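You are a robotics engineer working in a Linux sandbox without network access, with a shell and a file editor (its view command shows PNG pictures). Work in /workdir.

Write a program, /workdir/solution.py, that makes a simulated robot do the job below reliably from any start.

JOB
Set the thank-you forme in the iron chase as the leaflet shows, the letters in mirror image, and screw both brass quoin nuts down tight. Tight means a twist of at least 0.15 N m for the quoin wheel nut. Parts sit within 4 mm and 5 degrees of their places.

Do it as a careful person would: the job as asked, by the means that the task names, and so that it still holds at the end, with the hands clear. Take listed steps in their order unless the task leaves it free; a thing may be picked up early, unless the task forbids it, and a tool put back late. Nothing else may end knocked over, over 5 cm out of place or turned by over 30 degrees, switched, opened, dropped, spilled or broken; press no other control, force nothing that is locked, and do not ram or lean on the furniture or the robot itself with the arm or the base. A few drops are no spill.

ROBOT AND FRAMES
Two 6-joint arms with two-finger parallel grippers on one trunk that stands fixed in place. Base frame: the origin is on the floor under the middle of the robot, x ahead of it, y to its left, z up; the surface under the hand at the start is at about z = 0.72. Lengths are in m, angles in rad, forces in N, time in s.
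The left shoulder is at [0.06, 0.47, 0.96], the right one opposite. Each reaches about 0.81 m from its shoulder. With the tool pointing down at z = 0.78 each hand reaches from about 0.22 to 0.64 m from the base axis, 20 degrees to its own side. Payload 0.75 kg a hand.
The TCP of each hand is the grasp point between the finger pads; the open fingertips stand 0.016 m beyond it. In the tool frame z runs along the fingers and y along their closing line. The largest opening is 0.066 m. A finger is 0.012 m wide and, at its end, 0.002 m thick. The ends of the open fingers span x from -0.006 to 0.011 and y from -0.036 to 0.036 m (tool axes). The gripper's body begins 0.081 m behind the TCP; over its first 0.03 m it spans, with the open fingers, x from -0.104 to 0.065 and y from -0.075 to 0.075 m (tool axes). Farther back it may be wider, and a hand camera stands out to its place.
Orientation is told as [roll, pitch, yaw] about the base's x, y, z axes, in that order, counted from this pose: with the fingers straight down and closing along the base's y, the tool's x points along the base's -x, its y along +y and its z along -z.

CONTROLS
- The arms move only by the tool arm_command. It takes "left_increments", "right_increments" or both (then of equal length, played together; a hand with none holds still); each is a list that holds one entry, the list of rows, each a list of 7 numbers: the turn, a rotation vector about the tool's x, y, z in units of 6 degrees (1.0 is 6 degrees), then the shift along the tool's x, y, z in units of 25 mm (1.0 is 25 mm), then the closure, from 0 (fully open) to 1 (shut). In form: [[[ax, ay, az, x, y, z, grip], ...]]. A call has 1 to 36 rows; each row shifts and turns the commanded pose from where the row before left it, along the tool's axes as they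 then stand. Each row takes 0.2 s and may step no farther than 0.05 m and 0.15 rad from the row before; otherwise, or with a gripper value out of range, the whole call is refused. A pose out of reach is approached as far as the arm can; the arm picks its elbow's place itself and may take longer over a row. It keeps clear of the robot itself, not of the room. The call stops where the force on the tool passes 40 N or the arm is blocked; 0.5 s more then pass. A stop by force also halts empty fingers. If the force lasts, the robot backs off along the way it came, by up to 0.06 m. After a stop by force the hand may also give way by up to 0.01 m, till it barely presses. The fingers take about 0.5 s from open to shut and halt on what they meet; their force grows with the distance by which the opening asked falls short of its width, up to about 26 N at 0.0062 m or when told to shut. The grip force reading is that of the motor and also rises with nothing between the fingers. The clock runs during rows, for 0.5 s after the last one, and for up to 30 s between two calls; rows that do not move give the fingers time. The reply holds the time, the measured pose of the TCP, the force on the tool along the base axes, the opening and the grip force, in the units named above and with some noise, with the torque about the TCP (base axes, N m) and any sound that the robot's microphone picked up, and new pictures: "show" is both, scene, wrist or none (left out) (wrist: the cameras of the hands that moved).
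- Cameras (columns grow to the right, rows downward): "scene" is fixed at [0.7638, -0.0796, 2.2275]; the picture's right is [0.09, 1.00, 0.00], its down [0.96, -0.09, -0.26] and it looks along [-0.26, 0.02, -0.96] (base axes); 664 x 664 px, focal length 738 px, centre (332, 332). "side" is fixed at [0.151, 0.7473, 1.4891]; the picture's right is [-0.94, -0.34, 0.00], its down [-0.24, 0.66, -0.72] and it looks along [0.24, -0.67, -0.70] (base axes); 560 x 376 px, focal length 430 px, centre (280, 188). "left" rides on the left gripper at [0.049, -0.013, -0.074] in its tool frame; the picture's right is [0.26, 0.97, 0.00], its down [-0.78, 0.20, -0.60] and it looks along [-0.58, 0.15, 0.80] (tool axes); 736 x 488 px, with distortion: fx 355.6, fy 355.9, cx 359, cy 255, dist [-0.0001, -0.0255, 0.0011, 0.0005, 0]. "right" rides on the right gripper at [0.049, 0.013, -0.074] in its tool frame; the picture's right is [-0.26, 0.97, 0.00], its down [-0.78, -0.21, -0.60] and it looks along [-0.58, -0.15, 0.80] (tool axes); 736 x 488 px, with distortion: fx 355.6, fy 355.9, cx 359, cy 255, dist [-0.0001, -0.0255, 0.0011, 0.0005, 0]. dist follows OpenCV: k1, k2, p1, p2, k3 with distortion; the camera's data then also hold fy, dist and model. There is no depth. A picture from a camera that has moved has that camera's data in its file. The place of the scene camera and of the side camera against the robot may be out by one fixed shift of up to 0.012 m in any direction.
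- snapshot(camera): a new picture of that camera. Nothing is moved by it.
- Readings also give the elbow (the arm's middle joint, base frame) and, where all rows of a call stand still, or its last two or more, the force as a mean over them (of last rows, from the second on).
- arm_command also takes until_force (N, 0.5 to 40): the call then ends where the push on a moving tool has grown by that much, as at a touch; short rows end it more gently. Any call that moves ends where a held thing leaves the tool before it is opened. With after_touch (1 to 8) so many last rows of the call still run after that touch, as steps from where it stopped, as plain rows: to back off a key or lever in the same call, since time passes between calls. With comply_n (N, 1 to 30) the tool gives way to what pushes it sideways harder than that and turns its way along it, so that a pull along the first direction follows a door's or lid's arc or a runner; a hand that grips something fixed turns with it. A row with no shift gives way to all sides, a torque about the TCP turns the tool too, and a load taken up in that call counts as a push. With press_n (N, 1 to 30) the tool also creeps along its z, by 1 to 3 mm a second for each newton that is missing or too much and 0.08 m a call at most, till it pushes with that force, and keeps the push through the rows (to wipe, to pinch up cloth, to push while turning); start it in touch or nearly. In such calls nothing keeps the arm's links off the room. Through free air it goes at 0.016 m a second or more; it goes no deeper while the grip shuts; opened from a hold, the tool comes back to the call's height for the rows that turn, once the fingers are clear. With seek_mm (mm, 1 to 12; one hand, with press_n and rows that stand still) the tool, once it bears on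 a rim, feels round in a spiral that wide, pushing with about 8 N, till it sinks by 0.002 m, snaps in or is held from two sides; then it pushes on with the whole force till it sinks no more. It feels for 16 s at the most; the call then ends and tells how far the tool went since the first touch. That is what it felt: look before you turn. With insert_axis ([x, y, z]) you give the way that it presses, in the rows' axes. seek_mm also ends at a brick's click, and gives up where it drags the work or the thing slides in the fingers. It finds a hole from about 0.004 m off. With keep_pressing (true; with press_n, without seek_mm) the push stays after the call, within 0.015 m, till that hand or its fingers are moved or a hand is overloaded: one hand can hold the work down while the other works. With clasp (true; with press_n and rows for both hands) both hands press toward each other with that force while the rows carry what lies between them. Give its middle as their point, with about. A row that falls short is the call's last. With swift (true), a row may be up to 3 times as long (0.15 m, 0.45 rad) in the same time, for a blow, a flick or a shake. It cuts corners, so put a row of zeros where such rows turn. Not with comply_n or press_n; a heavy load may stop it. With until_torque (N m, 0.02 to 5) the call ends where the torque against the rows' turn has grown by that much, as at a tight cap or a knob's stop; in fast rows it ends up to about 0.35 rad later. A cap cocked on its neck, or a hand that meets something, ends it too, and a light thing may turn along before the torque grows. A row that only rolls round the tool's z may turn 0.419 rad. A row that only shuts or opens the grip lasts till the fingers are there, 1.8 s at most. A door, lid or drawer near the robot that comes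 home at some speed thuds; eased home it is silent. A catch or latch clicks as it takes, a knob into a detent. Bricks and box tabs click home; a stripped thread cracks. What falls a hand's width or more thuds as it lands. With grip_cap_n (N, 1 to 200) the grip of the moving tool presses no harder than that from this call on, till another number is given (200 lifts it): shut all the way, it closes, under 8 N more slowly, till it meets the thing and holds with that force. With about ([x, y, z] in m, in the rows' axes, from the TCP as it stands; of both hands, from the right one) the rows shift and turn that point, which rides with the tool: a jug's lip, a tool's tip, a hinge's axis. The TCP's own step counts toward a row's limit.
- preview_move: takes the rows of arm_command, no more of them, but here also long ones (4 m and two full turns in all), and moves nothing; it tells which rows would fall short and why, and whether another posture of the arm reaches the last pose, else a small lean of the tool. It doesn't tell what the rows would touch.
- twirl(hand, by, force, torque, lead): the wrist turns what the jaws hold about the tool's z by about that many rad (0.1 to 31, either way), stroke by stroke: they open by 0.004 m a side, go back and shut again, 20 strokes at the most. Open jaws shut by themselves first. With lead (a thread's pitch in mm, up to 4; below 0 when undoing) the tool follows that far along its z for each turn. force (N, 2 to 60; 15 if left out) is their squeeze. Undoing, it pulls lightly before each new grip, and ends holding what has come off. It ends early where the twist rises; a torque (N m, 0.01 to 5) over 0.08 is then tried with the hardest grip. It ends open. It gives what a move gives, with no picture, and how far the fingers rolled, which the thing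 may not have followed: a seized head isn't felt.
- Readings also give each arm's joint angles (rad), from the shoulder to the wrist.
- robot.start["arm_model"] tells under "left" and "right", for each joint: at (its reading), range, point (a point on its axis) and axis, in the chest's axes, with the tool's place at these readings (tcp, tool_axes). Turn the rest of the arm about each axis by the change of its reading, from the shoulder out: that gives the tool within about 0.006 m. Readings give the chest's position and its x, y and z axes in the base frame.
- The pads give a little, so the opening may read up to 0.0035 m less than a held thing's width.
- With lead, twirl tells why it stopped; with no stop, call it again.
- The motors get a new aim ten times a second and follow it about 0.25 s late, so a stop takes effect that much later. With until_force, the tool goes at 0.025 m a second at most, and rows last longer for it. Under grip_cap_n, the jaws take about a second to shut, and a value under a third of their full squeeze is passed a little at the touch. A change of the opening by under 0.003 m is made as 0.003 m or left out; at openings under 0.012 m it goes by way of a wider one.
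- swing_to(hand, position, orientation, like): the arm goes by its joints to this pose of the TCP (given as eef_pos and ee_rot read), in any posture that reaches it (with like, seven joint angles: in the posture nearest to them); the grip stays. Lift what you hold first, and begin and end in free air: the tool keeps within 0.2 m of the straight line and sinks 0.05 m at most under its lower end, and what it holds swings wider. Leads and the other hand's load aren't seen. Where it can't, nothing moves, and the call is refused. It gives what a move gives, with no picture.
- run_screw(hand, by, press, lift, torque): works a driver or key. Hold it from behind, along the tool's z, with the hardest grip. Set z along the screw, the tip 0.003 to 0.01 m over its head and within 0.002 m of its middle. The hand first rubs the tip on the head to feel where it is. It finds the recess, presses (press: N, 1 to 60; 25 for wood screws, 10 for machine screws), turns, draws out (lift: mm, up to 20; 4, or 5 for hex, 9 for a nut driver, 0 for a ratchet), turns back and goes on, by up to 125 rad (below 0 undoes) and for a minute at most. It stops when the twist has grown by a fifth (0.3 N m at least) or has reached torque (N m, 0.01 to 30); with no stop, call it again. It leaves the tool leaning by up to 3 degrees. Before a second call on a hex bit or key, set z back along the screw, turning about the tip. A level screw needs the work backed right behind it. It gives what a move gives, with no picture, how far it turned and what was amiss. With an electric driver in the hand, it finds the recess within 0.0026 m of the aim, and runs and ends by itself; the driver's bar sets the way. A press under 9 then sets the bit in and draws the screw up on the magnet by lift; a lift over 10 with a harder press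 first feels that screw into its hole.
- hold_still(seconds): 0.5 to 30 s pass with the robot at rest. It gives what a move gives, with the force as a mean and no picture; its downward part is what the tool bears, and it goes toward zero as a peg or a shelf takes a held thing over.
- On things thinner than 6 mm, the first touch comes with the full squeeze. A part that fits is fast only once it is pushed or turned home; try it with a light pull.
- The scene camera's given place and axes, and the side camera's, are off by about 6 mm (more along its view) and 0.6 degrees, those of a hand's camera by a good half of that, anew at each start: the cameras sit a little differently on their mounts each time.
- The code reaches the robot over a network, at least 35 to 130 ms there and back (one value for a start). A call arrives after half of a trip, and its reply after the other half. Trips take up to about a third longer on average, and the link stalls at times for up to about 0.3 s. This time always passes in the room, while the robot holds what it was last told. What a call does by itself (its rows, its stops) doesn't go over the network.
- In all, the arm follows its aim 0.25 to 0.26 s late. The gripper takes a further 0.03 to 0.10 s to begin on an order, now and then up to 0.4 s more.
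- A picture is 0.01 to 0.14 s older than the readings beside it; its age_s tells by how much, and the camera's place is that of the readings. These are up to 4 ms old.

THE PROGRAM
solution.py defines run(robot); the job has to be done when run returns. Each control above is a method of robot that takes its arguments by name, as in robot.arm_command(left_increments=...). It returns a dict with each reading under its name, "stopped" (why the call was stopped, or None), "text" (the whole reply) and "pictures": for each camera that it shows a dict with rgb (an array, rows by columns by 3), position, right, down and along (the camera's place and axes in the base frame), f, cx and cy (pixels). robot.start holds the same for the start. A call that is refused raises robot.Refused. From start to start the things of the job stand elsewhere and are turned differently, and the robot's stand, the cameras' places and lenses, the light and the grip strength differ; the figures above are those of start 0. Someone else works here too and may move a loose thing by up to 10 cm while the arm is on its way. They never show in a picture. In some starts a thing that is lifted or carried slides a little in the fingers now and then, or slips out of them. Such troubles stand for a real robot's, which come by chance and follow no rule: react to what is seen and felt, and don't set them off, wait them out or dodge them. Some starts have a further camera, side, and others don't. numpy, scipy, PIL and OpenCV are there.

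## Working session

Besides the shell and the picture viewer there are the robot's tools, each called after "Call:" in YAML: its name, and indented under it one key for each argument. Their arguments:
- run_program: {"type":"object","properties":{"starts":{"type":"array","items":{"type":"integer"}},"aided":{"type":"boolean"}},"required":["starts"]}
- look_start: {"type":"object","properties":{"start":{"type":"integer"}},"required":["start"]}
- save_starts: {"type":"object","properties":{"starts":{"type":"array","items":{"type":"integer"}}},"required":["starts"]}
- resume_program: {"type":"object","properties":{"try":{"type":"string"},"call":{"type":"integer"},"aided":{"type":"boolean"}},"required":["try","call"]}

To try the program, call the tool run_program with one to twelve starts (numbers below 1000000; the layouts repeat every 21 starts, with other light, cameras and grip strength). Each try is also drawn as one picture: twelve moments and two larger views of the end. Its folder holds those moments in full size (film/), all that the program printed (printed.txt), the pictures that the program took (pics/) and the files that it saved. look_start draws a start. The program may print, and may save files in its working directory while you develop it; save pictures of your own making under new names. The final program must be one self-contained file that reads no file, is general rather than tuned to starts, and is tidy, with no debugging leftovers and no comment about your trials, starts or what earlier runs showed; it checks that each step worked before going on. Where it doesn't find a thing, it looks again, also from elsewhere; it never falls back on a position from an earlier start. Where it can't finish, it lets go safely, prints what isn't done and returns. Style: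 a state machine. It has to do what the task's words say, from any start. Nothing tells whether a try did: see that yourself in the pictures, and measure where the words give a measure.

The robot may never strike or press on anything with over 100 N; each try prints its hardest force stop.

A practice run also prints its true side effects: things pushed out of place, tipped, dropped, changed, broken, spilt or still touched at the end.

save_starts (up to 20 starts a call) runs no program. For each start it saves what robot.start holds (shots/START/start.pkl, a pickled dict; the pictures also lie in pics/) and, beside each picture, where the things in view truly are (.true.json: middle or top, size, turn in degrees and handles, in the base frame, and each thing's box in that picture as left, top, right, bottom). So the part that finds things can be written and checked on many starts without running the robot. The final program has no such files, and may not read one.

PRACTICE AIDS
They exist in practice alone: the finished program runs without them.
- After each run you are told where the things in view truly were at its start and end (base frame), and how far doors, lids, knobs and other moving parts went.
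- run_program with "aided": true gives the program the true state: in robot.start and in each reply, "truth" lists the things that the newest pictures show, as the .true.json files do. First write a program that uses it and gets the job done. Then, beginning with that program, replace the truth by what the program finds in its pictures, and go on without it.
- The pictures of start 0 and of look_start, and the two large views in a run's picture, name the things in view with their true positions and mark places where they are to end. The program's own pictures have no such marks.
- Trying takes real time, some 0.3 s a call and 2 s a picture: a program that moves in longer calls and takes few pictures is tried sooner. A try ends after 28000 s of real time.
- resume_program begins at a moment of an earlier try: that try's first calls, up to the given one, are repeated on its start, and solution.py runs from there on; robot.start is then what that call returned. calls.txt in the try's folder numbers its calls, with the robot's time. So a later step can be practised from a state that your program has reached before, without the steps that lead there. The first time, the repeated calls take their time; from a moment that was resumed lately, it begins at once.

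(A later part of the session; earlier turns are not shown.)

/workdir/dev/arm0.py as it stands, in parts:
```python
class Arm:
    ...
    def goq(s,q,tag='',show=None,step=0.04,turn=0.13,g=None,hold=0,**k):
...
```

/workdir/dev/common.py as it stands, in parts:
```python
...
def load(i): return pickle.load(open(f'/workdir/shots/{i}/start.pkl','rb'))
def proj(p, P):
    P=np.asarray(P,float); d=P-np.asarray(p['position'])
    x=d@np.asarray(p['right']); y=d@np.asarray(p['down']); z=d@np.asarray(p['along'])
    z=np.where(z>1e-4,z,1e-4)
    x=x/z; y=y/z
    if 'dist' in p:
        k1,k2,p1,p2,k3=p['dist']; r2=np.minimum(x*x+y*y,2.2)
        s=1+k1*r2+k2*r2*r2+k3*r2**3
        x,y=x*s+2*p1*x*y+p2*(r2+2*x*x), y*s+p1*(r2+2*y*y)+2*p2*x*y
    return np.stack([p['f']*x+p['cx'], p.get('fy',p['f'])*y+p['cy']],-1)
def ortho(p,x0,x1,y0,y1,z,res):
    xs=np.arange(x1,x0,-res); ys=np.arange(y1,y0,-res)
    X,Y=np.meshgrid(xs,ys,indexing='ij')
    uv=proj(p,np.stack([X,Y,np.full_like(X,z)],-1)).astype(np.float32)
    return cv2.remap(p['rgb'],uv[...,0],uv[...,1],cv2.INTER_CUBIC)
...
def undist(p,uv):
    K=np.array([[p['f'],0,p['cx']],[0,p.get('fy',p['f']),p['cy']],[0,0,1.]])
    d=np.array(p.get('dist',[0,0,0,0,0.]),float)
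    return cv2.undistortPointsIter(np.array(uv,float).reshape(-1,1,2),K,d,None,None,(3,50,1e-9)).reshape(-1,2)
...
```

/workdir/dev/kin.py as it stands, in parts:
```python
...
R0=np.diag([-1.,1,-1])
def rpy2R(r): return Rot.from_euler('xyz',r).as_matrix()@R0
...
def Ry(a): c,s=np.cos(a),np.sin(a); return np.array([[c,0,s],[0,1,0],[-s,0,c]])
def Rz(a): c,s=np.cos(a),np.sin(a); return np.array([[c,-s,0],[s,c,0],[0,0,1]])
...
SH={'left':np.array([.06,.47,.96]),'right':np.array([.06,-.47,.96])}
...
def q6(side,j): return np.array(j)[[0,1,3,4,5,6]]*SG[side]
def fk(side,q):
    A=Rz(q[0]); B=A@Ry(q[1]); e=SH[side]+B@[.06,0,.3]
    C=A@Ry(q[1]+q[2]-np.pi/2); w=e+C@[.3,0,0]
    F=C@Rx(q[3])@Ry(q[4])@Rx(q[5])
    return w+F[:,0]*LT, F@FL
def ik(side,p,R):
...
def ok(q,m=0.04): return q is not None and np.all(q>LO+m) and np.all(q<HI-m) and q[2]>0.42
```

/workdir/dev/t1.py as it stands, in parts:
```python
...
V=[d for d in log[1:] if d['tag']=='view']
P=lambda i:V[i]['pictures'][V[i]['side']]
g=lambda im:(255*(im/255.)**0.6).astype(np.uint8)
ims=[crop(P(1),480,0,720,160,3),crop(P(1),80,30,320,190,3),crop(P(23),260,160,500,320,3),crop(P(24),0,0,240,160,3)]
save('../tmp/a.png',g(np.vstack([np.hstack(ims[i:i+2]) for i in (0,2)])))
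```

View /workdir/tmp/a.png

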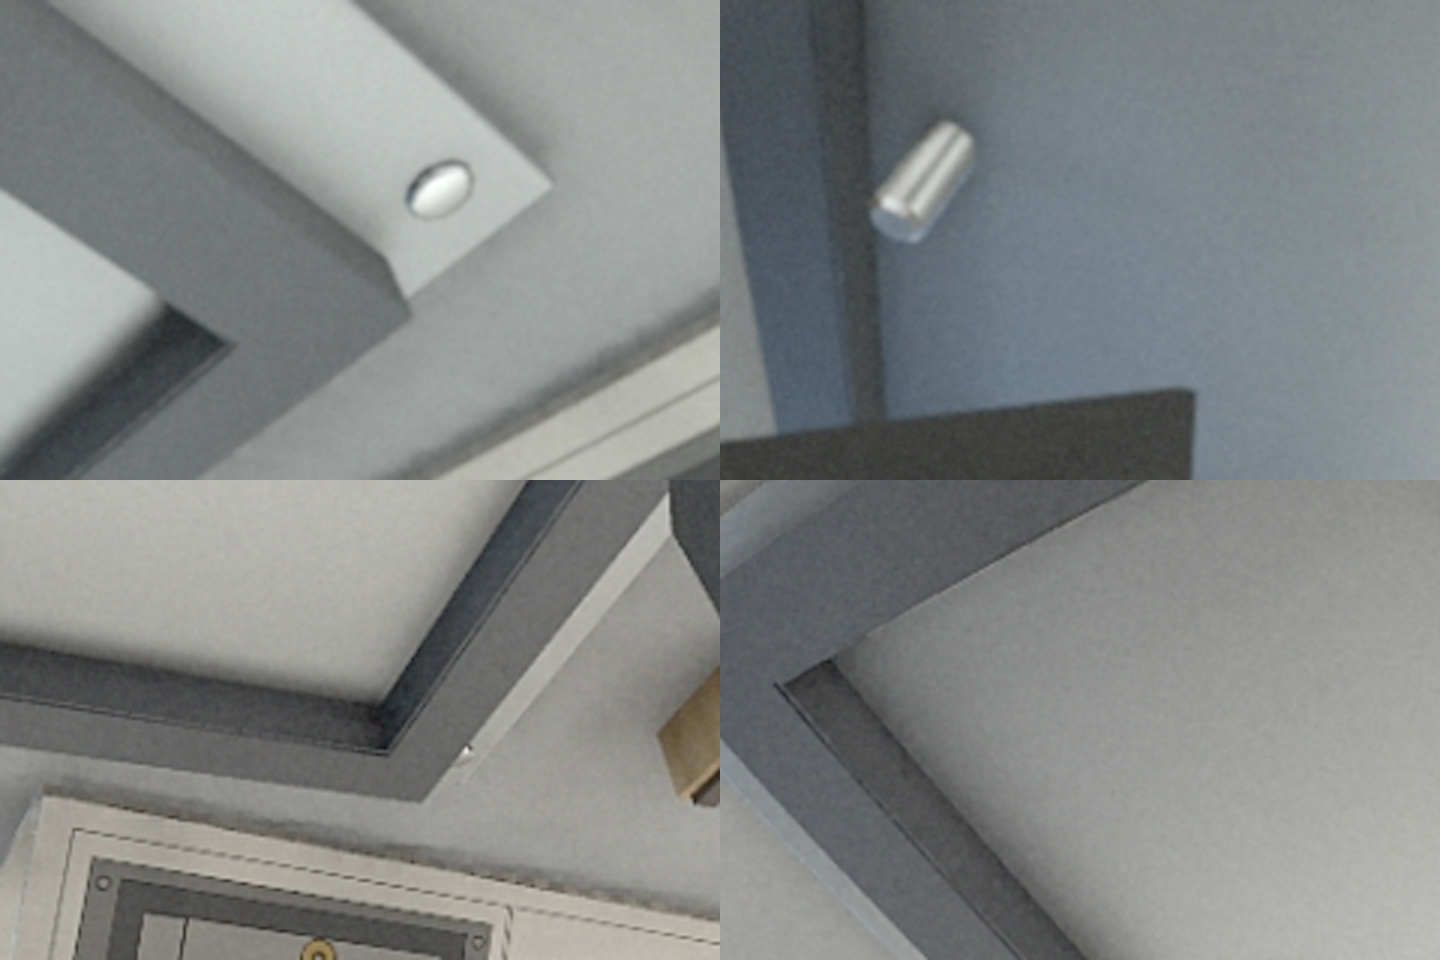

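```bash
cd /workdir/dev; cat > sfm.py <<'E'
import sys
from common import *
from kin import *
from scipy.optimize import least_squares
from scipy.sparse import lil_matrix
run=sys.argv[1]
log=pickle.load(open(f'../runs/{run}/log.pkl','rb'))
V=[d for d in log[1:] if d['tag']=='view']
P=[d['pictures'][d['side']] for d in V]
masks={}
for s in ('left','right'):
    st=np.array([p['rgb'].mean(2) for p,d in zip(P,V) if d['side']==s])
    m=(np.percentile(st,90,axis=0)<60).astype(np.uint8)
    masks[s]=1-cv2.dilate(m,np.ones((21,21)))
sift=cv2.SIFT_create(1500,contrastThreshold=0.015)
F=[]
for p,d in zip(P,V):
    k,de=sift.detectAndCompute(cv2.cvtColor(p['rgb'],cv2.COLOR_RGB2GRAY),masks[d['side']])
    de=np.sqrt(de/de.sum(1,keepdims=True))
    F.append((undist(p,[a.pt for a in k]),de))
Rs=[np.array([p['right'],p['down'],p['along']]).T for p in P]; Rs=[Rot.from_matrix(r).as_matrix() for r in Rs]; ts=[p['position'] for p in P]
par={}
def find(a):
    while par.setdefault(a,a)!=a: a=par[a]
    return a
bf=cv2.BFMatcher()
for i in range(len(P)):
    for j in range(i):
        if Rs[i][:,2]@Rs[j][:,2]<0.5: continue
        m=[a for a,b in bf.knnMatch(F[i][1],F[j][1],k=2) if a.distance<0.7*b.distance]
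        if len(m)<12: continue
        a=np.array([F[i][0][x.queryIdx] for x in m]); b=np.array([F[j][0][x.trainIdx] for x in m])
        E,inl=cv2.findEssentialMat(a,b,np.eye(3),cv2.RANSAC,0.999,0.8/355)
        if inl is None or inl.sum()<12: continue
        for x,o,aa,bb in zip(m,inl.ravel(),a,b):
            u=Rs[i]@np.r_[aa,1]; v=Rs[j]@np.r_[bb,1]; u/=np.linalg.norm(u); v/=np.linalg.norm(v)
            n=np.cross(u,v); n/=np.linalg.norm(n)
            if o and abs(n@(ts[i]-ts[j]))<0.03: par[find((i,x.queryIdx))]=find((j,x.trainIdx))
T={}
for a in list(par): T.setdefault(find(a),[]).append(a)
T=[t for t in T.values() if len(t)>=3 and len({a[0] for a in t})==len(t)]
def tri(t,Rs,ts):
    A=np.zeros((3,3)); b=np.zeros(3)
    for i,k in t:
        u=Rs[i]@np.r_[F[i][0][k],1]; u/=np.linalg.norm(u); M=np.eye(3)-np.outer(u,u); A+=M; b+=M@ts[i]
    return np.linalg.solve(A+1e-9*np.eye(3),b)
X=np.array([tri(t,Rs,ts) for t in T])
good=[all((x-ts[i])@Rs[i][:,2]>0.05 for i,k in t) and np.linalg.norm(x-[.5,0,.8])<0.8 for t,x in zip(T,X)]
T=[t for t,g in zip(T,good) if g]; X=X[good]
ci=np.array([i for t in T for i,k in t]); pi=np.array([n for n,t in enumerate(T) for a in t]); ob=np.array([F[i][0][k] for t in T for i,k in t])
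print(len(T),len(ci),np.bincount(ci,minlength=len(P)))
R=np.array(Rs); t=np.array(ts); N=len(P)
import scipy.sparse as sp, scipy.sparse.linalg as spl
for it in range(40):
    d=X[pi]-t[ci]; c=np.einsum('nji,nj->ni',R[ci],d); r=(c[:,:2]/c[:,2:]-ob)*355
    sc=max(0.7,20*0.75**it); w=1/np.sqrt(1+(r**2).sum(1)/sc**2)
    Jc=np.zeros((len(c),2,3)); Jc[:,0,0]=Jc[:,1,1]=1/c[:,2]; Jc[:,:,2]=-c[:,:2]/c[:,2:]**2; Jc*=355*w[:,None,None]
    JX=np.einsum('nab,ncb->nac',Jc,R[ci]); Jr=np.cross(JX,d[:,None,:])
    rows=np.repeat(np.arange(2*len(c)),9); cols=np.repeat(np.hstack([ci[:,None]*6+np.arange(6),6*N+pi[:,None]*3+np.arange(3)]),2,0).ravel()
    J=sp.csr_matrix((np.concatenate([-JX,Jr,JX],2).ravel(),(rows,cols)),shape=(2*len(c),6*N+3*len(T)))
    pw=np.r_[np.tile([1/.02]*3+[1/.2]*3,N),np.zeros(3*len(T))]**2
    p0=np.r_[np.hstack([t-np.array(ts),Rot.from_matrix(R@np.array(Rs).transpose(0,2,1)).as_rotvec()]).ravel(),np.zeros(3*len(T))]
    H=J.T@J+sp.diags(pw+100); dx=-spl.spsolve(H.tocsc(),J.T@(r*w[:,None]).ravel()+pw*p0)
    dc=dx[:6*N].reshape(N,6); t=t+dc[:,:3]; R=Rot.from_rotvec(dc[:,3:]).as_matrix()@R; X=X+dx[6*N:].reshape(-1,3)
e=np.linalg.norm(r,axis=1); print('median',np.median(e),(e>2).mean())
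np.set_printoptions(precision=1,suppress=True,linewidth=200)
for i in range(N):
    print(V[i]['side'][0],((ci==i)&(e<2)).sum(),(t[i]-ts[i])*1000,np.degrees(Rot.from_matrix(R[i]@Rs[i].T).as_rotvec()))
pickle.dump((R,t,X,ci,pi,ob,e),open(f'../tmp/sfm_{run}.pkl','wb'))
E
time python3 sfm.py 004_start0
```

```text
844 4534 [160  67 246 195  34  31 303  21 278   0  27 213  67  16  64 159  33 167
  45  24  58  46 182 225 128   0   0 146 146 174 191  80  13 109  40  24
 127 170  19 111 179   0 191  25]
median 0.25973712622500333 0.030436700485222762
l 152 [-2.  -3.2  1.5] [-1.5  1.2  1.4]
l 65 [-0.6 -2.1 -0.1] [-0.8  0.9  1.9]
l 243 [-0.8 -3.2  2. ] [-1.4  1.4  1.6]
l 193 [-1.6 -2.1  1. ] [-1.6  1.5  1.4]
l 33 [-1.5 -1.7  0.3] [-1.   1.2  1.7]
l 30 [ 1.4 -1.3  1.2] [-0.4  0.8  1.8]
l 290 [-2.  -3.5  1.2] [-1.9  1.2  1.4]
l 21 [-0.2 -1.9 -2.1] [-0.8  0.7  1.7]
l 270 [-1.6 -2.8  1.1] [-1.7  1.3  1.4]
l 0 [0. 0. 0.] [0. 0. 0.]
l 27 [ 1.7 -1.9  1.6] [-0.3  0.9  2. ]
l 205 [-0.4 -3.5  2. ] [-1.4  1.3  1.7]
l 63 [-2.2 -1.8  0.7] [-1.4  1.4  1.5]
l 15 [ 1.8 -2.2  1.4] [-0.8  1.3  1.5]
l 61 [-0.4 -2.1  1.6] [-1.   1.2  1.6]
l 156 [-1.6 -2.9  1.6] [-1.6  1.4  1.6]
l 31 [-0.8 -2.1 -0.7] [-0.9  1.1  1.9]
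l 164 [-0.  -2.8  1.2] [-0.9  1.3  1.6]
l 40 [-1.4 -1.7  0.1] [-0.9  0.9  1.9]
l 21 [ 0.9 -1.6  0.9] [-0.6  0.5  1.7]
l 57 [-1.1 -2.7  0.2] [-1.1  1.   1.7]
l 43 [ 0.  -2.6  2.2] [-0.9  1.5  1.7]
r 181 [ 0.6  2.5 -1.2] [ 1.  -1.3 -1.9]
r 220 [ 1.   3.1 -0.9] [ 1.1 -1.3 -1.6]
r 122 [ 1.6  0.6 -2.3] [ 0.7 -1.6 -1.9]
r 0 [0. 0. 0.] [0. 0. 0.]
r 0 [0. 0. 0.] [0. 0. 0.]
r 142 [ 1.1  0.8 -1.8] [ 0.8 -1.6 -1.8]
r 143 [ 1.3  1.8 -2. ] [ 0.8 -1.6 -1.8]
r 169 [-0.2  3.7 -0.3] [ 0.9 -0.9 -2.2]
r 187 [1.4 1.4 0.4] [ 1.5 -1.2 -1.1]
r 79 [ 0.1  2.  -0.2] [ 1.2 -1.4 -1.3]
r 12 [-1.8  6.2  3.1] [-0.6 -1.1 -2.9]
r 105 [-0.   4.1  0.4] [ 1.1 -0.9 -1.7]
r 38 [-2.8  4.3 -0.5] [ 0.3 -1.5 -1.9]
r 23 [ 2.1  0.4 -1.5] [ 0.5 -1.4 -1.6]
r 123 [-0.9  4.2 -1.5] [ 0.6 -1.2 -2.2]
r 162 [ 1.4  1.5 -1.9] [ 0.9 -1.5 -1.8]
r 18 [-3.2  3.8 -1.5] [ 0.3 -1.2 -2.3]
r 110 [ 0.9  0.8 -0.6] [ 1.1 -1.4 -1.5]
r 174 [0.5 2.9 0.3] [ 1.6 -1.  -0.9]
r 0 [0. 0. 0.] [0. 0. 0.]
r 188 [0.3 2.1 0.5] [ 1.4 -1.2 -1.2]
r 20 [ 0.9  1.7 -3.8] [ 0.7 -2.1 -1.6]
real	0m31.365s
user	0m35.267s
sys	0m1.588s
```

```bash
cd /workdir/dev; python3 sfm.py 004_start1 > /dev/null; cat > t2.py <<'E'
import sys
from common import *
from kin import *
from scipy.optimize import least_squares
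np.set_printoptions(precision=2,suppress=True,linewidth=200)
for run in ('004_start0','004_start1'):
  log=pickle.load(open(f'../runs/{run}/log.pkl','rb'))
  V=[d for d in log[1:] if d['tag']=='view']
  R,t,X,ci,pi,ob,e=pickle.load(open(f'../tmp/sfm_{run}.pkl','rb'))
  I=[i for i in range(len(V)) if ((ci==i)&(e<2)).sum()>35]
  D=[]
  for i in I:
    d=V[i]; s=d['side']; p=d['pictures'][s]; Rc=Rot.from_matrix(np.array([p['right'],p['down'],p['along']]).T).as_matrix()
    q=q6(s,d[s+'_joint angles']); pm=np.array(d[s+'_eef_pos']); Rm=rpy2R(d[s+'_ee_rot'])
    D.append((s,q,pm,Rm,p['position'],Rc,t[i],R[i],d['qc']))
  if run.endswith('0'):
    for s in ('left','right'):
      M=np.array([[*(Rm.T@(pc-pm)*1000),*Rot.from_matrix(Rm.T@Rc).as_rotvec()*1000] for ss,q,pm,Rm,pc,Rc,_,_,_ in D if ss==s]); print(s,M.mean(0),M.std(0))
  def res(x,mode):
    out=[]
    G=Rot.from_rotvec(x[:3]).as_matrix(); c=np.array([.5,0,.75])
    for s,q,pm,Rm,pc,Rc,tt,Rt,qc in D:
        y=x[7:][:18] if s=='left' else x[7:][18:]
        p0,A0=fk(s,q)
        dq=y[:6]+(y[12:18]*(q-qc)*30 if mode==2 else 0)
        p1,A1=fk(s,q+dq)
        if mode==1: p1=p0+y[12:15]
        pp=p1+A1@(A0.T@(pc-p0)+y[6:9]); RR=A1@Rot.from_rotvec(y[9:12]).as_matrix()@A0.T@Rc
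        out+=[*(c+x[3:6]+(1+x[6])*G@(tt-c)-pp)*1000,*Rot.from_matrix(G@Rt@RR.T).as_rotvec()*200]
    pr=np.r_[[.05]*3,[.02]*3,.03,np.tile(np.r_[[.04]*6,[.003]*3,[.006]*3,[.02]*6],2)]
    return np.r_[out,x/pr*0.5]
  for mode in (0,1,2):
    r=least_squares(res,np.zeros(43),args=(mode,)); E=r.fun[:-43].reshape(-1,6)
    print(run,mode,'rms',E.std(0)[:3],np.degrees(E.std(0)[3:]/200),'gauge',r.x[:7]*1000)
    for y in r.x[7:].reshape(2,18): print('   ',np.degrees(y[:6]),y[6:9]*1000,np.degrees(y[9:12]),y[12:]*1000)
import glob
print([sorted({t['foot_top_z'][0] for t in json.load(open(f'../shots/{i}/pics/000_scene.true.json'))['things']}) for i in range(20)])
E
python3 t2.py
```

```text
left [  48.23  -13.14  -73.36 -544.77 -419.01 1263.13] [0.19 0.28 0.17 0.9  0.66 0.7 ]
right [  48.6    13.59  -74.21 -449.02 -583.07 1757.74] [0.38 0.2  0.14 1.04 0.81 0.6 ]
004_start0 0 rms [0.36 0.24 0.52] [0.05 0.13 0.06] gauge [ 3.62 -4.73  9.97  4.57  4.34 -1.07  5.74]
    [ 0.48  0.25 -0.18 -1.02 -0.7  -1.5 ] [ 1.22  1.11 -2.07] [-0.15  0.55 -0.05] [ 0.  0. -0. -0.  0.  0.]
    [ 0.28  0.07  0.03 -0.87 -1.91  1.85] [-2.45 -1.47  1.56] [ 0.06 -0.05  0.05] [0. 0. 0. 0. 0. 0.]
004_start0 1 rms [0.42 0.54 0.76] [0.07 0.13 0.07] gauge [-2.21 -1.3   7.64  0.23  1.1   0.88  2.65]
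    [ 0.47  0.1   0.1  -1.26 -0.91 -1.37] [ 1.28  1.91 -3.23] [ 0.02  0.56 -0.07] [-0.71 -4.02 -0.84  0.   -0.    0.  ]
    [ 0.15  0.18  0.18 -0.89 -1.78  1.85] [-2.4  -1.21 -1.35] [ 0.09 -0.06  0.03] [ 0.48  2.91 -0.04  0.    0.    0.  ]
004_start0 2 rms [0.32 0.25 0.47] [0.05 0.13 0.05] gauge [ 3.59 -5.18  9.48  4.95  4.2  -1.25  5.78]
    [ 0.49  0.37 -0.33 -1.01 -0.7  -1.48] [ 1.25  1.18 -2.38] [-0.15  0.56 -0.05] [ 3.1   1.   -0.05 -1.26 -0.79  4.04]
    [ 0.26  0.09  0.01 -0.88 -1.92  1.86] [-2.47 -1.48  1.61] [ 0.07 -0.06  0.05] [ 0.12  0.25 -0.15  0.61 -1.12 -0.34]
004_start1 0 rms [0.35 0.45 0.36] [0.06 0.08 0.08] gauge [-1.12  7.11 11.5  -0.08 -2.36 -5.26 22.98]
    [-0.29  0.34 -0.58 -0.04 -0.25 -3.17] [ 1.09 -0.75 -1.49] [ 0.61  0.07 -0.06] [ 0. -0.  0. -0.  0. -0.]
    [-0.28  0.34 -0.35 -0.27  0.47  1.89] [ 3.24 -1.    1.13] [ 0.01 -0.05  0.07] [0. 0. 0. 0. 0. 0.]
004_start1 1 rms [0.4  0.45 0.4 ] [0.05 0.08 0.08] gauge [ 5.27  5.89 12.46 -0.4   1.3  -3.05 24.42]
    [-0.42 -0.15 -0.15  0.25  0.02 -3.37] [ 0.98 -0.8  -2.63] [ 0.52  0.12 -0.06] [-1.26 -1.16  1.21  0.    0.   -0.  ]
    [-0.34 -0.28 -0.28 -0.05  0.66  1.7 ] [ 3.36 -1.03  2.55] [-0.03 -0.03  0.06] [ 1.66 -0.14  1.84  0.    0.    0.  ]
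004_start1 2 rms [0.35 0.44 0.33] [0.06 0.08 0.08] gauge [-1.36  7.65 11.94 -0.48 -2.31 -5.21 23.34]
    [-0.29  0.25 -0.47 -0.04 -0.26 -3.16] [ 1.16 -0.82 -1.33] [ 0.61  0.07 -0.06] [-2.37 -0.65 -1.    2.39 -0.71 -4.26]
    [-0.26  0.32 -0.29 -0.26  0.47  1.88] [ 3.23 -1.01  0.95] [ 0.01 -0.04  0.07] [-1.1  -0.32  0.41 -1.89 -0.5  -1.36]
[[0.72], [0.72], [0.72], [0.72], [0.72], [0.72], [0.72], [0.72], [0.72], [0.72], [0.72], [0.72], [0.72], [0.72], [0.72], [0.72], [0.72], [0.72], [0.72], [0.72]]
```

```bash
cd /workdir/dev; cat > t3.py <<'E'
import sys
from common import *
from kin import *
from scipy.optimize import least_squares
from scipy.ndimage import map_coordinates
np.set_printoptions(precision=2,suppress=True,linewidth=200)
run=sys.argv[1]; c0={'004_start0':(.498,-.068),'004_start1':(.47,-.082)}[run]
log=pickle.load(open(f'../runs/{run}/log.pkl','rb'))
V=[d for d in log[1:] if d['tag']=='view']
R,t,X,ci,pi,ob,e=pickle.load(open(f'../tmp/sfm_{run}.pkl','rb'))
I=[i for i in range(len(V)) if ((ci==i)&(e<2)).sum()>35]
sc={'004_start0':1.00574,'004_start1':1.023}[run]; cc=np.array([.5,0,.75])
P=[]
masks={}
for s in ('left','right'):
    st=np.array([d['pictures'][s]['rgb'].mean(2) for d in V if d['side']==s])
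    masks[s]=cv2.dilate((np.percentile(st,90,axis=0)<60).astype(np.uint8),np.ones((15,15)))
for i in I:
    p=dict(V[i]['pictures'][V[i]['side']]); p['position']=cc+(t[i]-cc)*sc; p['right'],p['down'],p['along']=R[i].T; p['mask']=masks[V[i]['side']]
    p['g']=cv2.GaussianBlur(p['rgb'].astype(np.float32).mean(2),(0,0),0.7); P.append(p)
def W(x,Q): return Q@Rot.from_rotvec(x[3:6]).as_matrix().T+x[:3]
def pts(x,kind,side,s):
    hx,hy,ox,oy,h,px,py=x[6:13]
    a,b,z={0:(hx,hy,0),1:(ox,oy,0),2:(ox,oy,-h),3:(px,py,-h),4:(x[13],x[14],0),5:(hx,hy,-x[15])}[kind]
    c=np.array([[a,b,z],[a,-b,z],[-a,-b,z],[-a,b,z]]); A,B=c[side],c[(side+1)%4]
    return W(x,A+s[:,None]*(B-A))
NR=np.array([[1,0,0],[0,-1,0],[-1,0,0],[0,1,0.]])
x=np.r_[c0,.733,0,0,0,.0885,.1015,.1045,.1175,.01,.110,.135,.0885,.1015,.01]
x0=x.copy()
for it,reach in enumerate((25,20,14,10,6,4,3,3)):
    O=[]
    for n,p in enumerate(P):
        cam=Rot.from_rotvec(x[3:6]).as_matrix().T@(p['position']-x[:3])
        for side in range(4):
            d=cam@NR[side]; k=side%2
            kinds=[]
            if d>x[6+k]: kinds.append((0,-1))
            elif it>3 and d<x[6+k]-.03: kinds+=[(4,1),(5,-1)]
            if d<x[8+k]: kinds.append((1,1))
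            elif it>3 and d>x[8+k]+.01: kinds.append((2,1))
            if it>2 and k==1: kinds.append((3,0))
            for kind,pol in kinds:
                s=np.linspace(.06,.94,30); Q=pts(x,kind,side,s); u=proj(p,Q)
                tg=proj(p,pts(x,kind,side,s+.001))-u; tg/=np.linalg.norm(tg,axis=1)[:,None]+1e-12; nr=tg[:,::-1]*[1,-1]
                nr*=np.sign(((proj(p,Q+NR[side]*.001)-u)*nr).sum(1))[:,None]
                okk=(u[:,0]>10)&(u[:,0]<725)&(u[:,1]>10)&(u[:,1]<477)&((Q-p['position'])@p['along']>.05)
                okk[okk]&=p['mask'][u[okk,1].astype(int),u[okk,0].astype(int)]==0
                if okk.sum()<3: continue
                s,u,tg,nr=s[okk],u[okk],tg[okk],nr[okk]; o=np.arange(-reach-1,reach+2)
                G=u[:,None,None]+o[None,:,None,None]*nr[:,None,None]+np.arange(-3,4)[None,None,:,None]*tg[:,None,None]
                pr=map_coordinates(p['g'],[G[...,1],G[...,0]],order=1,mode='nearest').mean(2); g=pr[:,2:]-pr[:,:-2]; g=g*pol if pol else abs(g)
                j=np.clip(g.argmax(1),1,g.shape[1]-2); r=np.arange(len(j)); a,b,c=g[r,j-1],g[r,j],g[r,j+1]
                gd=(b>3)&(b>=a)&(b>=c); off=j-reach+0.5*(a-c)/(a-2*b+c-1e-9)
                if gd.any(): O.append((n,kind,side,s[gd],(u+off[:,None]*nr)[gd],nr[gd]))
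    def res(x): return np.concatenate([((proj(P[n],pts(x,kind,side,s))-u)*nr).sum(1)*(1 if kind<2 else .3) for n,kind,side,s,u,nr in O]+[(x-x0)[6:]/(.0001 if it<2 else .01)])
    r=least_squares(res,x,loss='cauchy',f_scale=max(.5,reach/5),x_scale=1e-3,max_nfev=12); x=r.x
print(x[:6]*1000); print('hx hy ox oy h px py hx2 hy2 hin',x[6:]*1000,np.median(abs(r.fun)))
for kind in range(6): print(kind,[(len(v:=np.concatenate([[]]+[((proj(P[n],pts(x,k,sd,s))-u)*nr).sum(1) for n,k,sd,s,u,nr in O if k==kind and sd==side])),round(float(np.median(v)),2) if len(v) else 0) for side in range(4)])
G=Rot.from_rotvec(x[3:6]).as_matrix()
for p in P:
    p['position']=G.T@(p['position']-x[:3])
    for k in ('right','down','along'): p[k]=G.T@p[k]
    del p['g']
pickle.dump(P,open(f'../tmp/P_{run}.pkl','wb'))
E
python3 t3.py 004_start0 & python3 t3.py 004_start1 > ../tmp/o1; wait; cat ../tmp/o1
```

```text
[486.58 -72.44 740.33  -7.4    5.6   -8.53]
hx hy ox oy h px py hx2 hy2 hin [ 86.49  94.52  97.14 110.42   1.51 110.   126.97  97.15 101.47  13.54] 0.14532518563113672
0 [(0, 0), (1, -0.78), (25, -0.0), (125, 0.19)]
1 [(599, 0.04), (241, 0.04), (40, 0.01), (518, 0.05)]
2 [(0, 0), (1, -0.63), (3, 0.73), (17, -1.75)]
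3 [(0, 0), (224, 0.01), (0, 0), (160, -0.05)]
4 [(606, 0.04), (88, 0.02), (17, 0.19), (0, 0)]
5 [(0, 0), (96, -1.66), (3, 0.31), (342, 0.17)]
[479.2  -82.35 746.72   0.66  -4.1  -17.12]
hx hy ox oy h px py hx2 hy2 hin [ 88.73 109.91 105.12 110.27   0.09 110.07 125.62  89.86 103.92  14.22] 0.1516344515748788
0 [(0, 0), (0, 0), (87, 0.19), (68, -0.22)]
1 [(568, 0.09), (213, 0.0), (71, -0.12), (406, 0.11)]
2 [(0, 0), (0, 0), (6, -0.4), (8, -0.26)]
3 [(0, 0), (34, -0.07), (0, 0), (480, 0.04)]
4 [(561, -0.03), (2, 0.15), (50, 0.83), (70, -0.1)]
5 [(375, -0.13), (9, -0.1), (59, -0.96), (388, 0.24)]
```

```bash
cd /workdir/dev; cat > t4.py <<'E'
from common import *
from kin import *
run='004_start0'
log=pickle.load(open(f'../runs/{run}/log.pkl','rb'))
V=[d for d in log[1:] if d['tag']=='view']
R,t,X,ci,pi,ob,e=pickle.load(open(f'../tmp/sfm_{run}.pkl','rb'))
I=[i for i in range(len(V)) if ((ci==i)&(e<2)).sum()>20]
g=np.array([3.62,-4.73,9.97,4.57,4.34,-1.07,5.74])/1000; G=Rot.from_rotvec(g[:3]).as_matrix(); cc=np.array([.5,0,.75])
masks={}
for s in ('left','right'):
    st=np.array([d['pictures'][s]['rgb'].mean(2) for d in V if d['side']==s])
    masks[s]=cv2.dilate((np.percentile(st,90,axis=0)<60).astype(np.uint8),np.ones((15,15)))
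P=[]
for i in I:
    p=dict(V[i]['pictures'][V[i]['side']]); p['position']=cc+g[3:6]+(1+g[6])*G@(t[i]-cc); p['right'],p['down'],p['along']=(G@R[i]).T
    gr=cv2.GaussianBlur(p['rgb'].astype(np.float32).mean(2),(0,0),0.8); m=np.hypot(cv2.Sobel(gr,5,1,0),cv2.Sobel(gr,5,0,1))
    p['rgb']=np.dstack([np.sqrt(m),1-masks[V[i]['side']]]).astype(np.float32); p['rgb'][...,0]*=p['rgb'][...,1]; P.append(p)
out=[]
for z in (.724,.730,.736,.742):
    S=sum(ortho(p,.36,.64,-.22,.08,z,.0004) for p in P)
    im=np.clip(S[...,0]/np.maximum(S[...,1],1)*25,0,255).astype(np.uint8); cv2.putText(im,str(z),(300,350),0,1,255,2); out.append(im)
cv2.imwrite('../tmp/a.png',np.vstack([np.hstack(out[:2]),np.hstack(out[2:])]))
E
python3 t4.py
```

```text
(no output)
```

View /workdir/tmp/a.png

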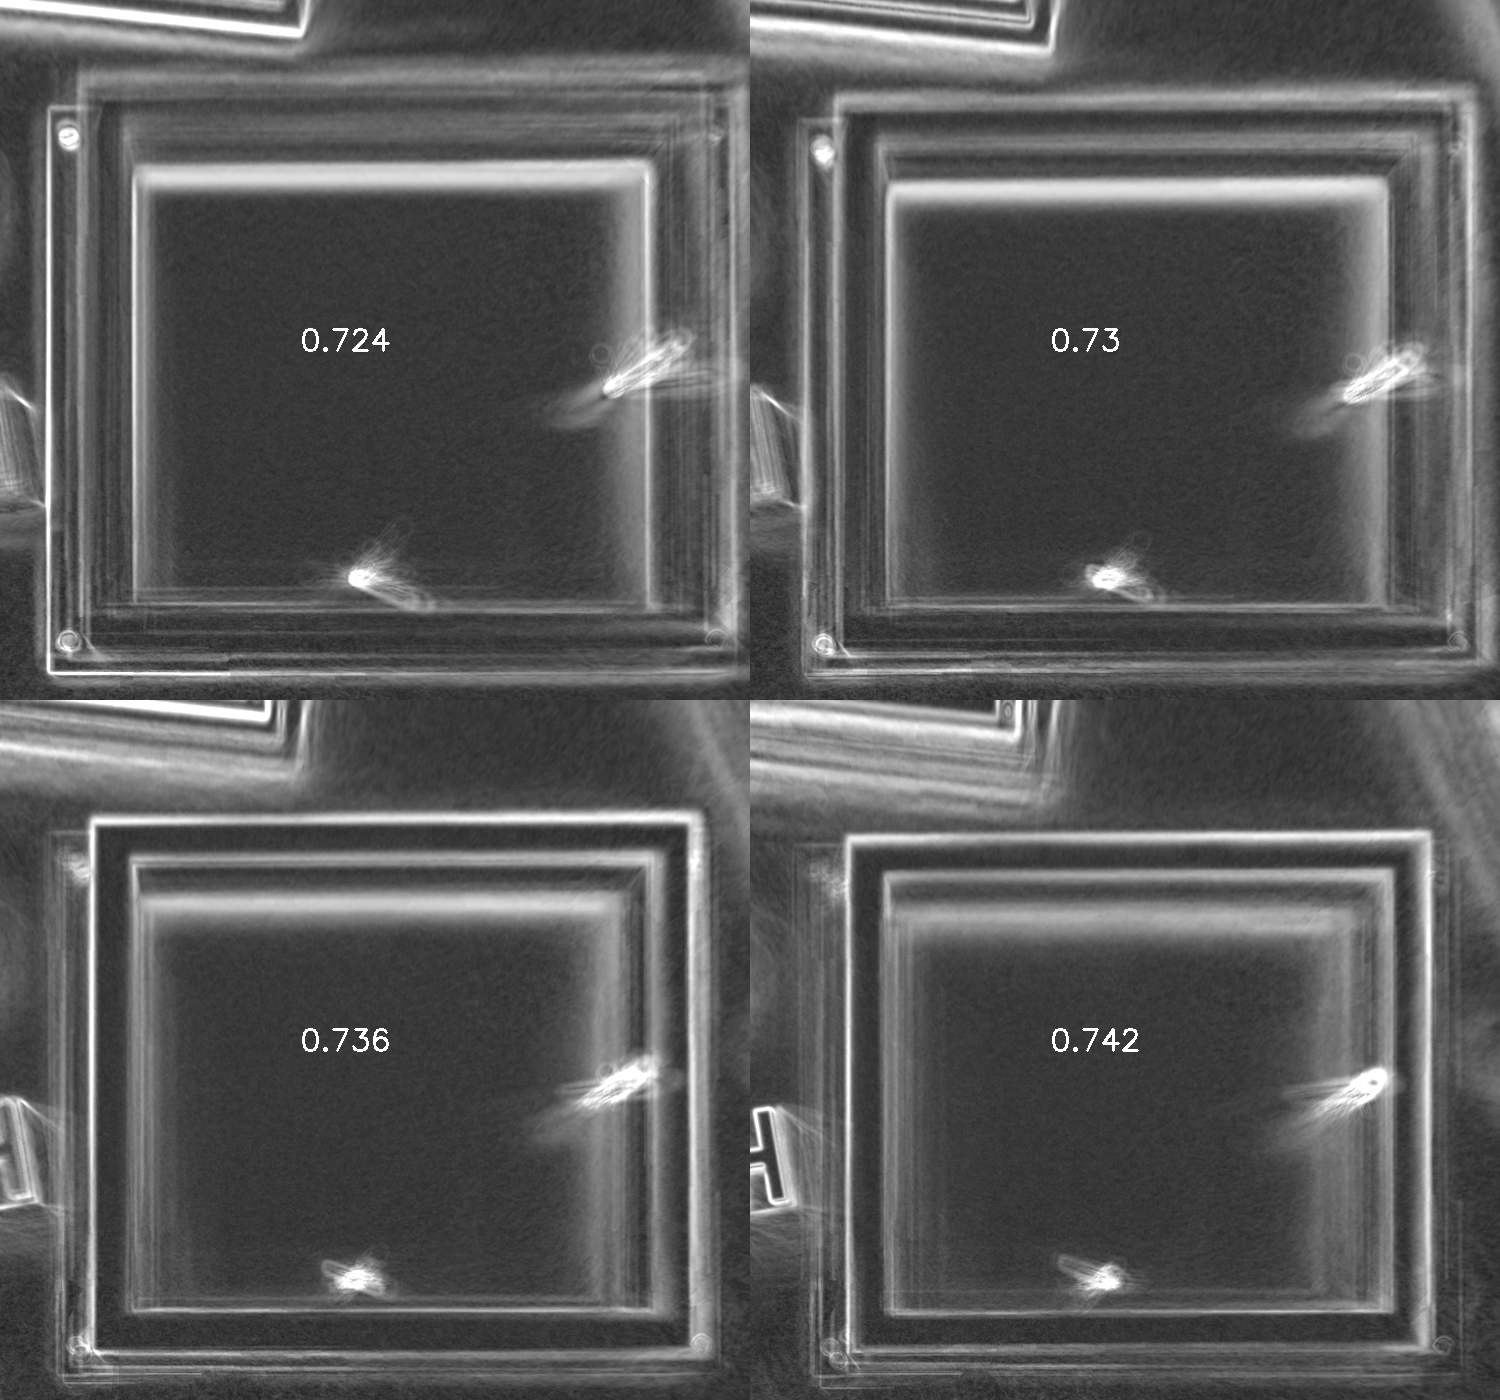

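```bash
cd /workdir/dev; python3 - <<'E'
s=open('t3.py').read()
s=s.replace("c0={'004_start0':(.498,-.068),'004_start1':(.47,-.082)}[run]","c0={'004_start0':(.4845,-.0765),'004_start1':(.468,-.084)}[run]")
s=s.replace("sc={'004_start0':1.00574,'004_start1':1.023}[run];","g=np.array({'004_start0':[3.62,-4.73,9.97,4.57,4.34,-1.07,5.74],'004_start1':[-1.12,7.11,11.5,-0.08,-2.36,-5.26,22.98]}[run])/1000; G=Rot.from_rotvec(g[:3]).as_matrix();")
s=s.replace("p['position']=cc+(t[i]-cc)*sc; p['right'],p['down'],p['along']=R[i].T","p['position']=cc+g[3:6]+(1+g[6])*G@(t[i]-cc); p['right'],p['down'],p['along']=(G@R[i]).T")
s=s.replace("x=np.r_[c0,.733,0,0,0,.0885,.1015,.1045,.1175,.01,.110,.135,.0885,.1015,.01]","x=np.r_[c0,.739,0,0,0,.0895,.1025,.105,.118,.015,.113,.136,.0895,.1025,.015]")
s=s.replace("enumerate((25,20,14,10,6,4,3,3))","enumerate((16,12,8,6,5,4,3,3))").replace("(.0001 if it<2 else .01)","(.00001 if it<3 else .003)")
open('t3.py','w').write(s)
E
python3 t3.py 004_start0 & python3 t3.py 004_start1 > ../tmp/o1; wait; cat ../tmp/o1
```

```text
[484.33 -75.81 738.83  -2.6   -0.33   1.56]
hx hy ox oy h px py hx2 hy2 hin [ 88.64 102.19 104.73 118.03  13.76 113.   136.29  89.63 102.89  14.19] 0.11666062981386123
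0 [(0, 0), (16, -0.12), (111, 0.01), (123, 0.3)]
1 [(577, 0.03), (220, 0.03), (63, 0.08), (468, 0.05)]
2 [(0, 0), (0, 0), (13, 1.52), (38, 0.76)]
3 [(0, 0), (140, 0.28), (0, 0), (493, 0.1)]
4 [(587, 0.05), (253, -0.11), (18, 0.07), (319, 0.04)]
5 [(376, 0.11), (273, -0.0), (19, -0.06), (332, -0.03)]
[467.77 -77.3  741.63  -0.27   1.89  -5.5 ]
hx hy ox oy h px py hx2 hy2 hin [ 97.52 102.37 102.34 117.97  14.67 113.   136.63  91.55 102.83  14.39] 0.1523270655327458
0 [(0, 0), (0, 0), (0, 0), (63, -0.11)]
1 [(555, 0.11), (205, 0.02), (18, 0.02), (465, 0.01)]
2 [(0, 0), (0, 0), (0, 0), (11, -0.19)]
3 [(0, 0), (164, -0.11), (0, 0), (471, 0.06)]
4 [(139, 0.5), (249, -0.17), (14, -0.55), (333, 0.1)]
5 [(357, 0.05), (263, -0.08), (1, 0.46), (349, 0.14)]
```

```bash
cd /workdir; cat dev/kin.py dev/arm0.py > solution.py; cat >> solution.py <<'E'
def run(robot):
    log=[dict(robot.start)]
    A={s:Arm(robot,s,log) for s in ('left','right')}
    home={'left':ik('left',[0.33,0.42,0.97],rpy2R([0,0,0])),'right':ik('right',[0.33,-0.42,0.97],rpy2R([0,0,0]))}
    A['right'].goq(home['right'],'home',hold=2)
    r=A['left'].goq(home['left'],'home',hold=2,show='scene')
    T={(t['name'],tuple(t['centre'])):t for t in robot.start['truth']+r['truth']}
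    first=abs(robot.start['left_eef_pos'][0]-0.3479)<0.002 and abs(robot.start['left_eef_pos'][1]-0.0536)<0.002
    items=[(k[0],np.array(k[1])) for k in T]
    if first: items+=[('E',np.array([.41,.31,.732])),('L',np.array([.555,.12,.732])),('nut',np.array([.295,.215,.725])),('nut',np.array([.257,.277,.725]))]
    else: items=[i for i in items if 'quoin' in i[0]]
    for side in ('left','right'):
        a=A[side]
        q=ik(side,[0.47,0.12 if side=='left' else -0.14,0.88],Rz(0.3 if side=='right' else -0.6)@Ry(-0.1)@R0)
        a.goq(q,'base',hold=2)
        for g in (0,0.3,0.5,0.7,0.85,1,0):
            a.goq(q,'finger',g=g,hold=5,show='wrist')
        for name,c in items:
            if (c[1]>-0.05)!=(side=='left'): continue
            az=np.arctan2(*(c-SH[side])[1::-1])
            for k,(dy,pitch,h) in enumerate(((0,.35,.15),(1.3,0.1,.13),(-1.3,0.1,.13))):
                if k and not ('nut' in name or 'quoin' in name or 'heart' in name or ' k ' in name): continue
                for pp in np.arange(pitch,-0.6,-.1):
                    R=Rz(az+dy)@Ry(pp)@R0
                    p=np.r_[c[:2],.735]-R@np.array([-.31,0,.95])*h-R@[.049,0,-.074]
                    p[2]=max(p[2],.79)
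                    q=ik(side,p,R)
                    if ok(q): a.goq(q,'item '+name,show='wrist',hold=2); break
        a.goq(home[side],'home',hold=2)
    if first:
        a=A['right']; R=Rz(0.5)@Ry(-.15)@R0
        for z in (.80,.77,.76,.755,.75,.745,.74,.735,.73,.725,.72,.715,.71,.72,.73,.74,.75,.76,.8):
            r=a.goq(ik('right',[.49,-.10,z],R),'press',hold=2,g=1)
            print(z,r['right_eef_pos'],r['right_ee_rot'],r['right_mean force'],r['stopped'],r['right_grip_width'],r['right_gripper_force'])
            if r['stopped']: print(r['text']); break
    for d in log: d.pop('truth',None)
    pickle.dump(log,open('log.pkl','wb'))
E
```

```text
(no output)
```

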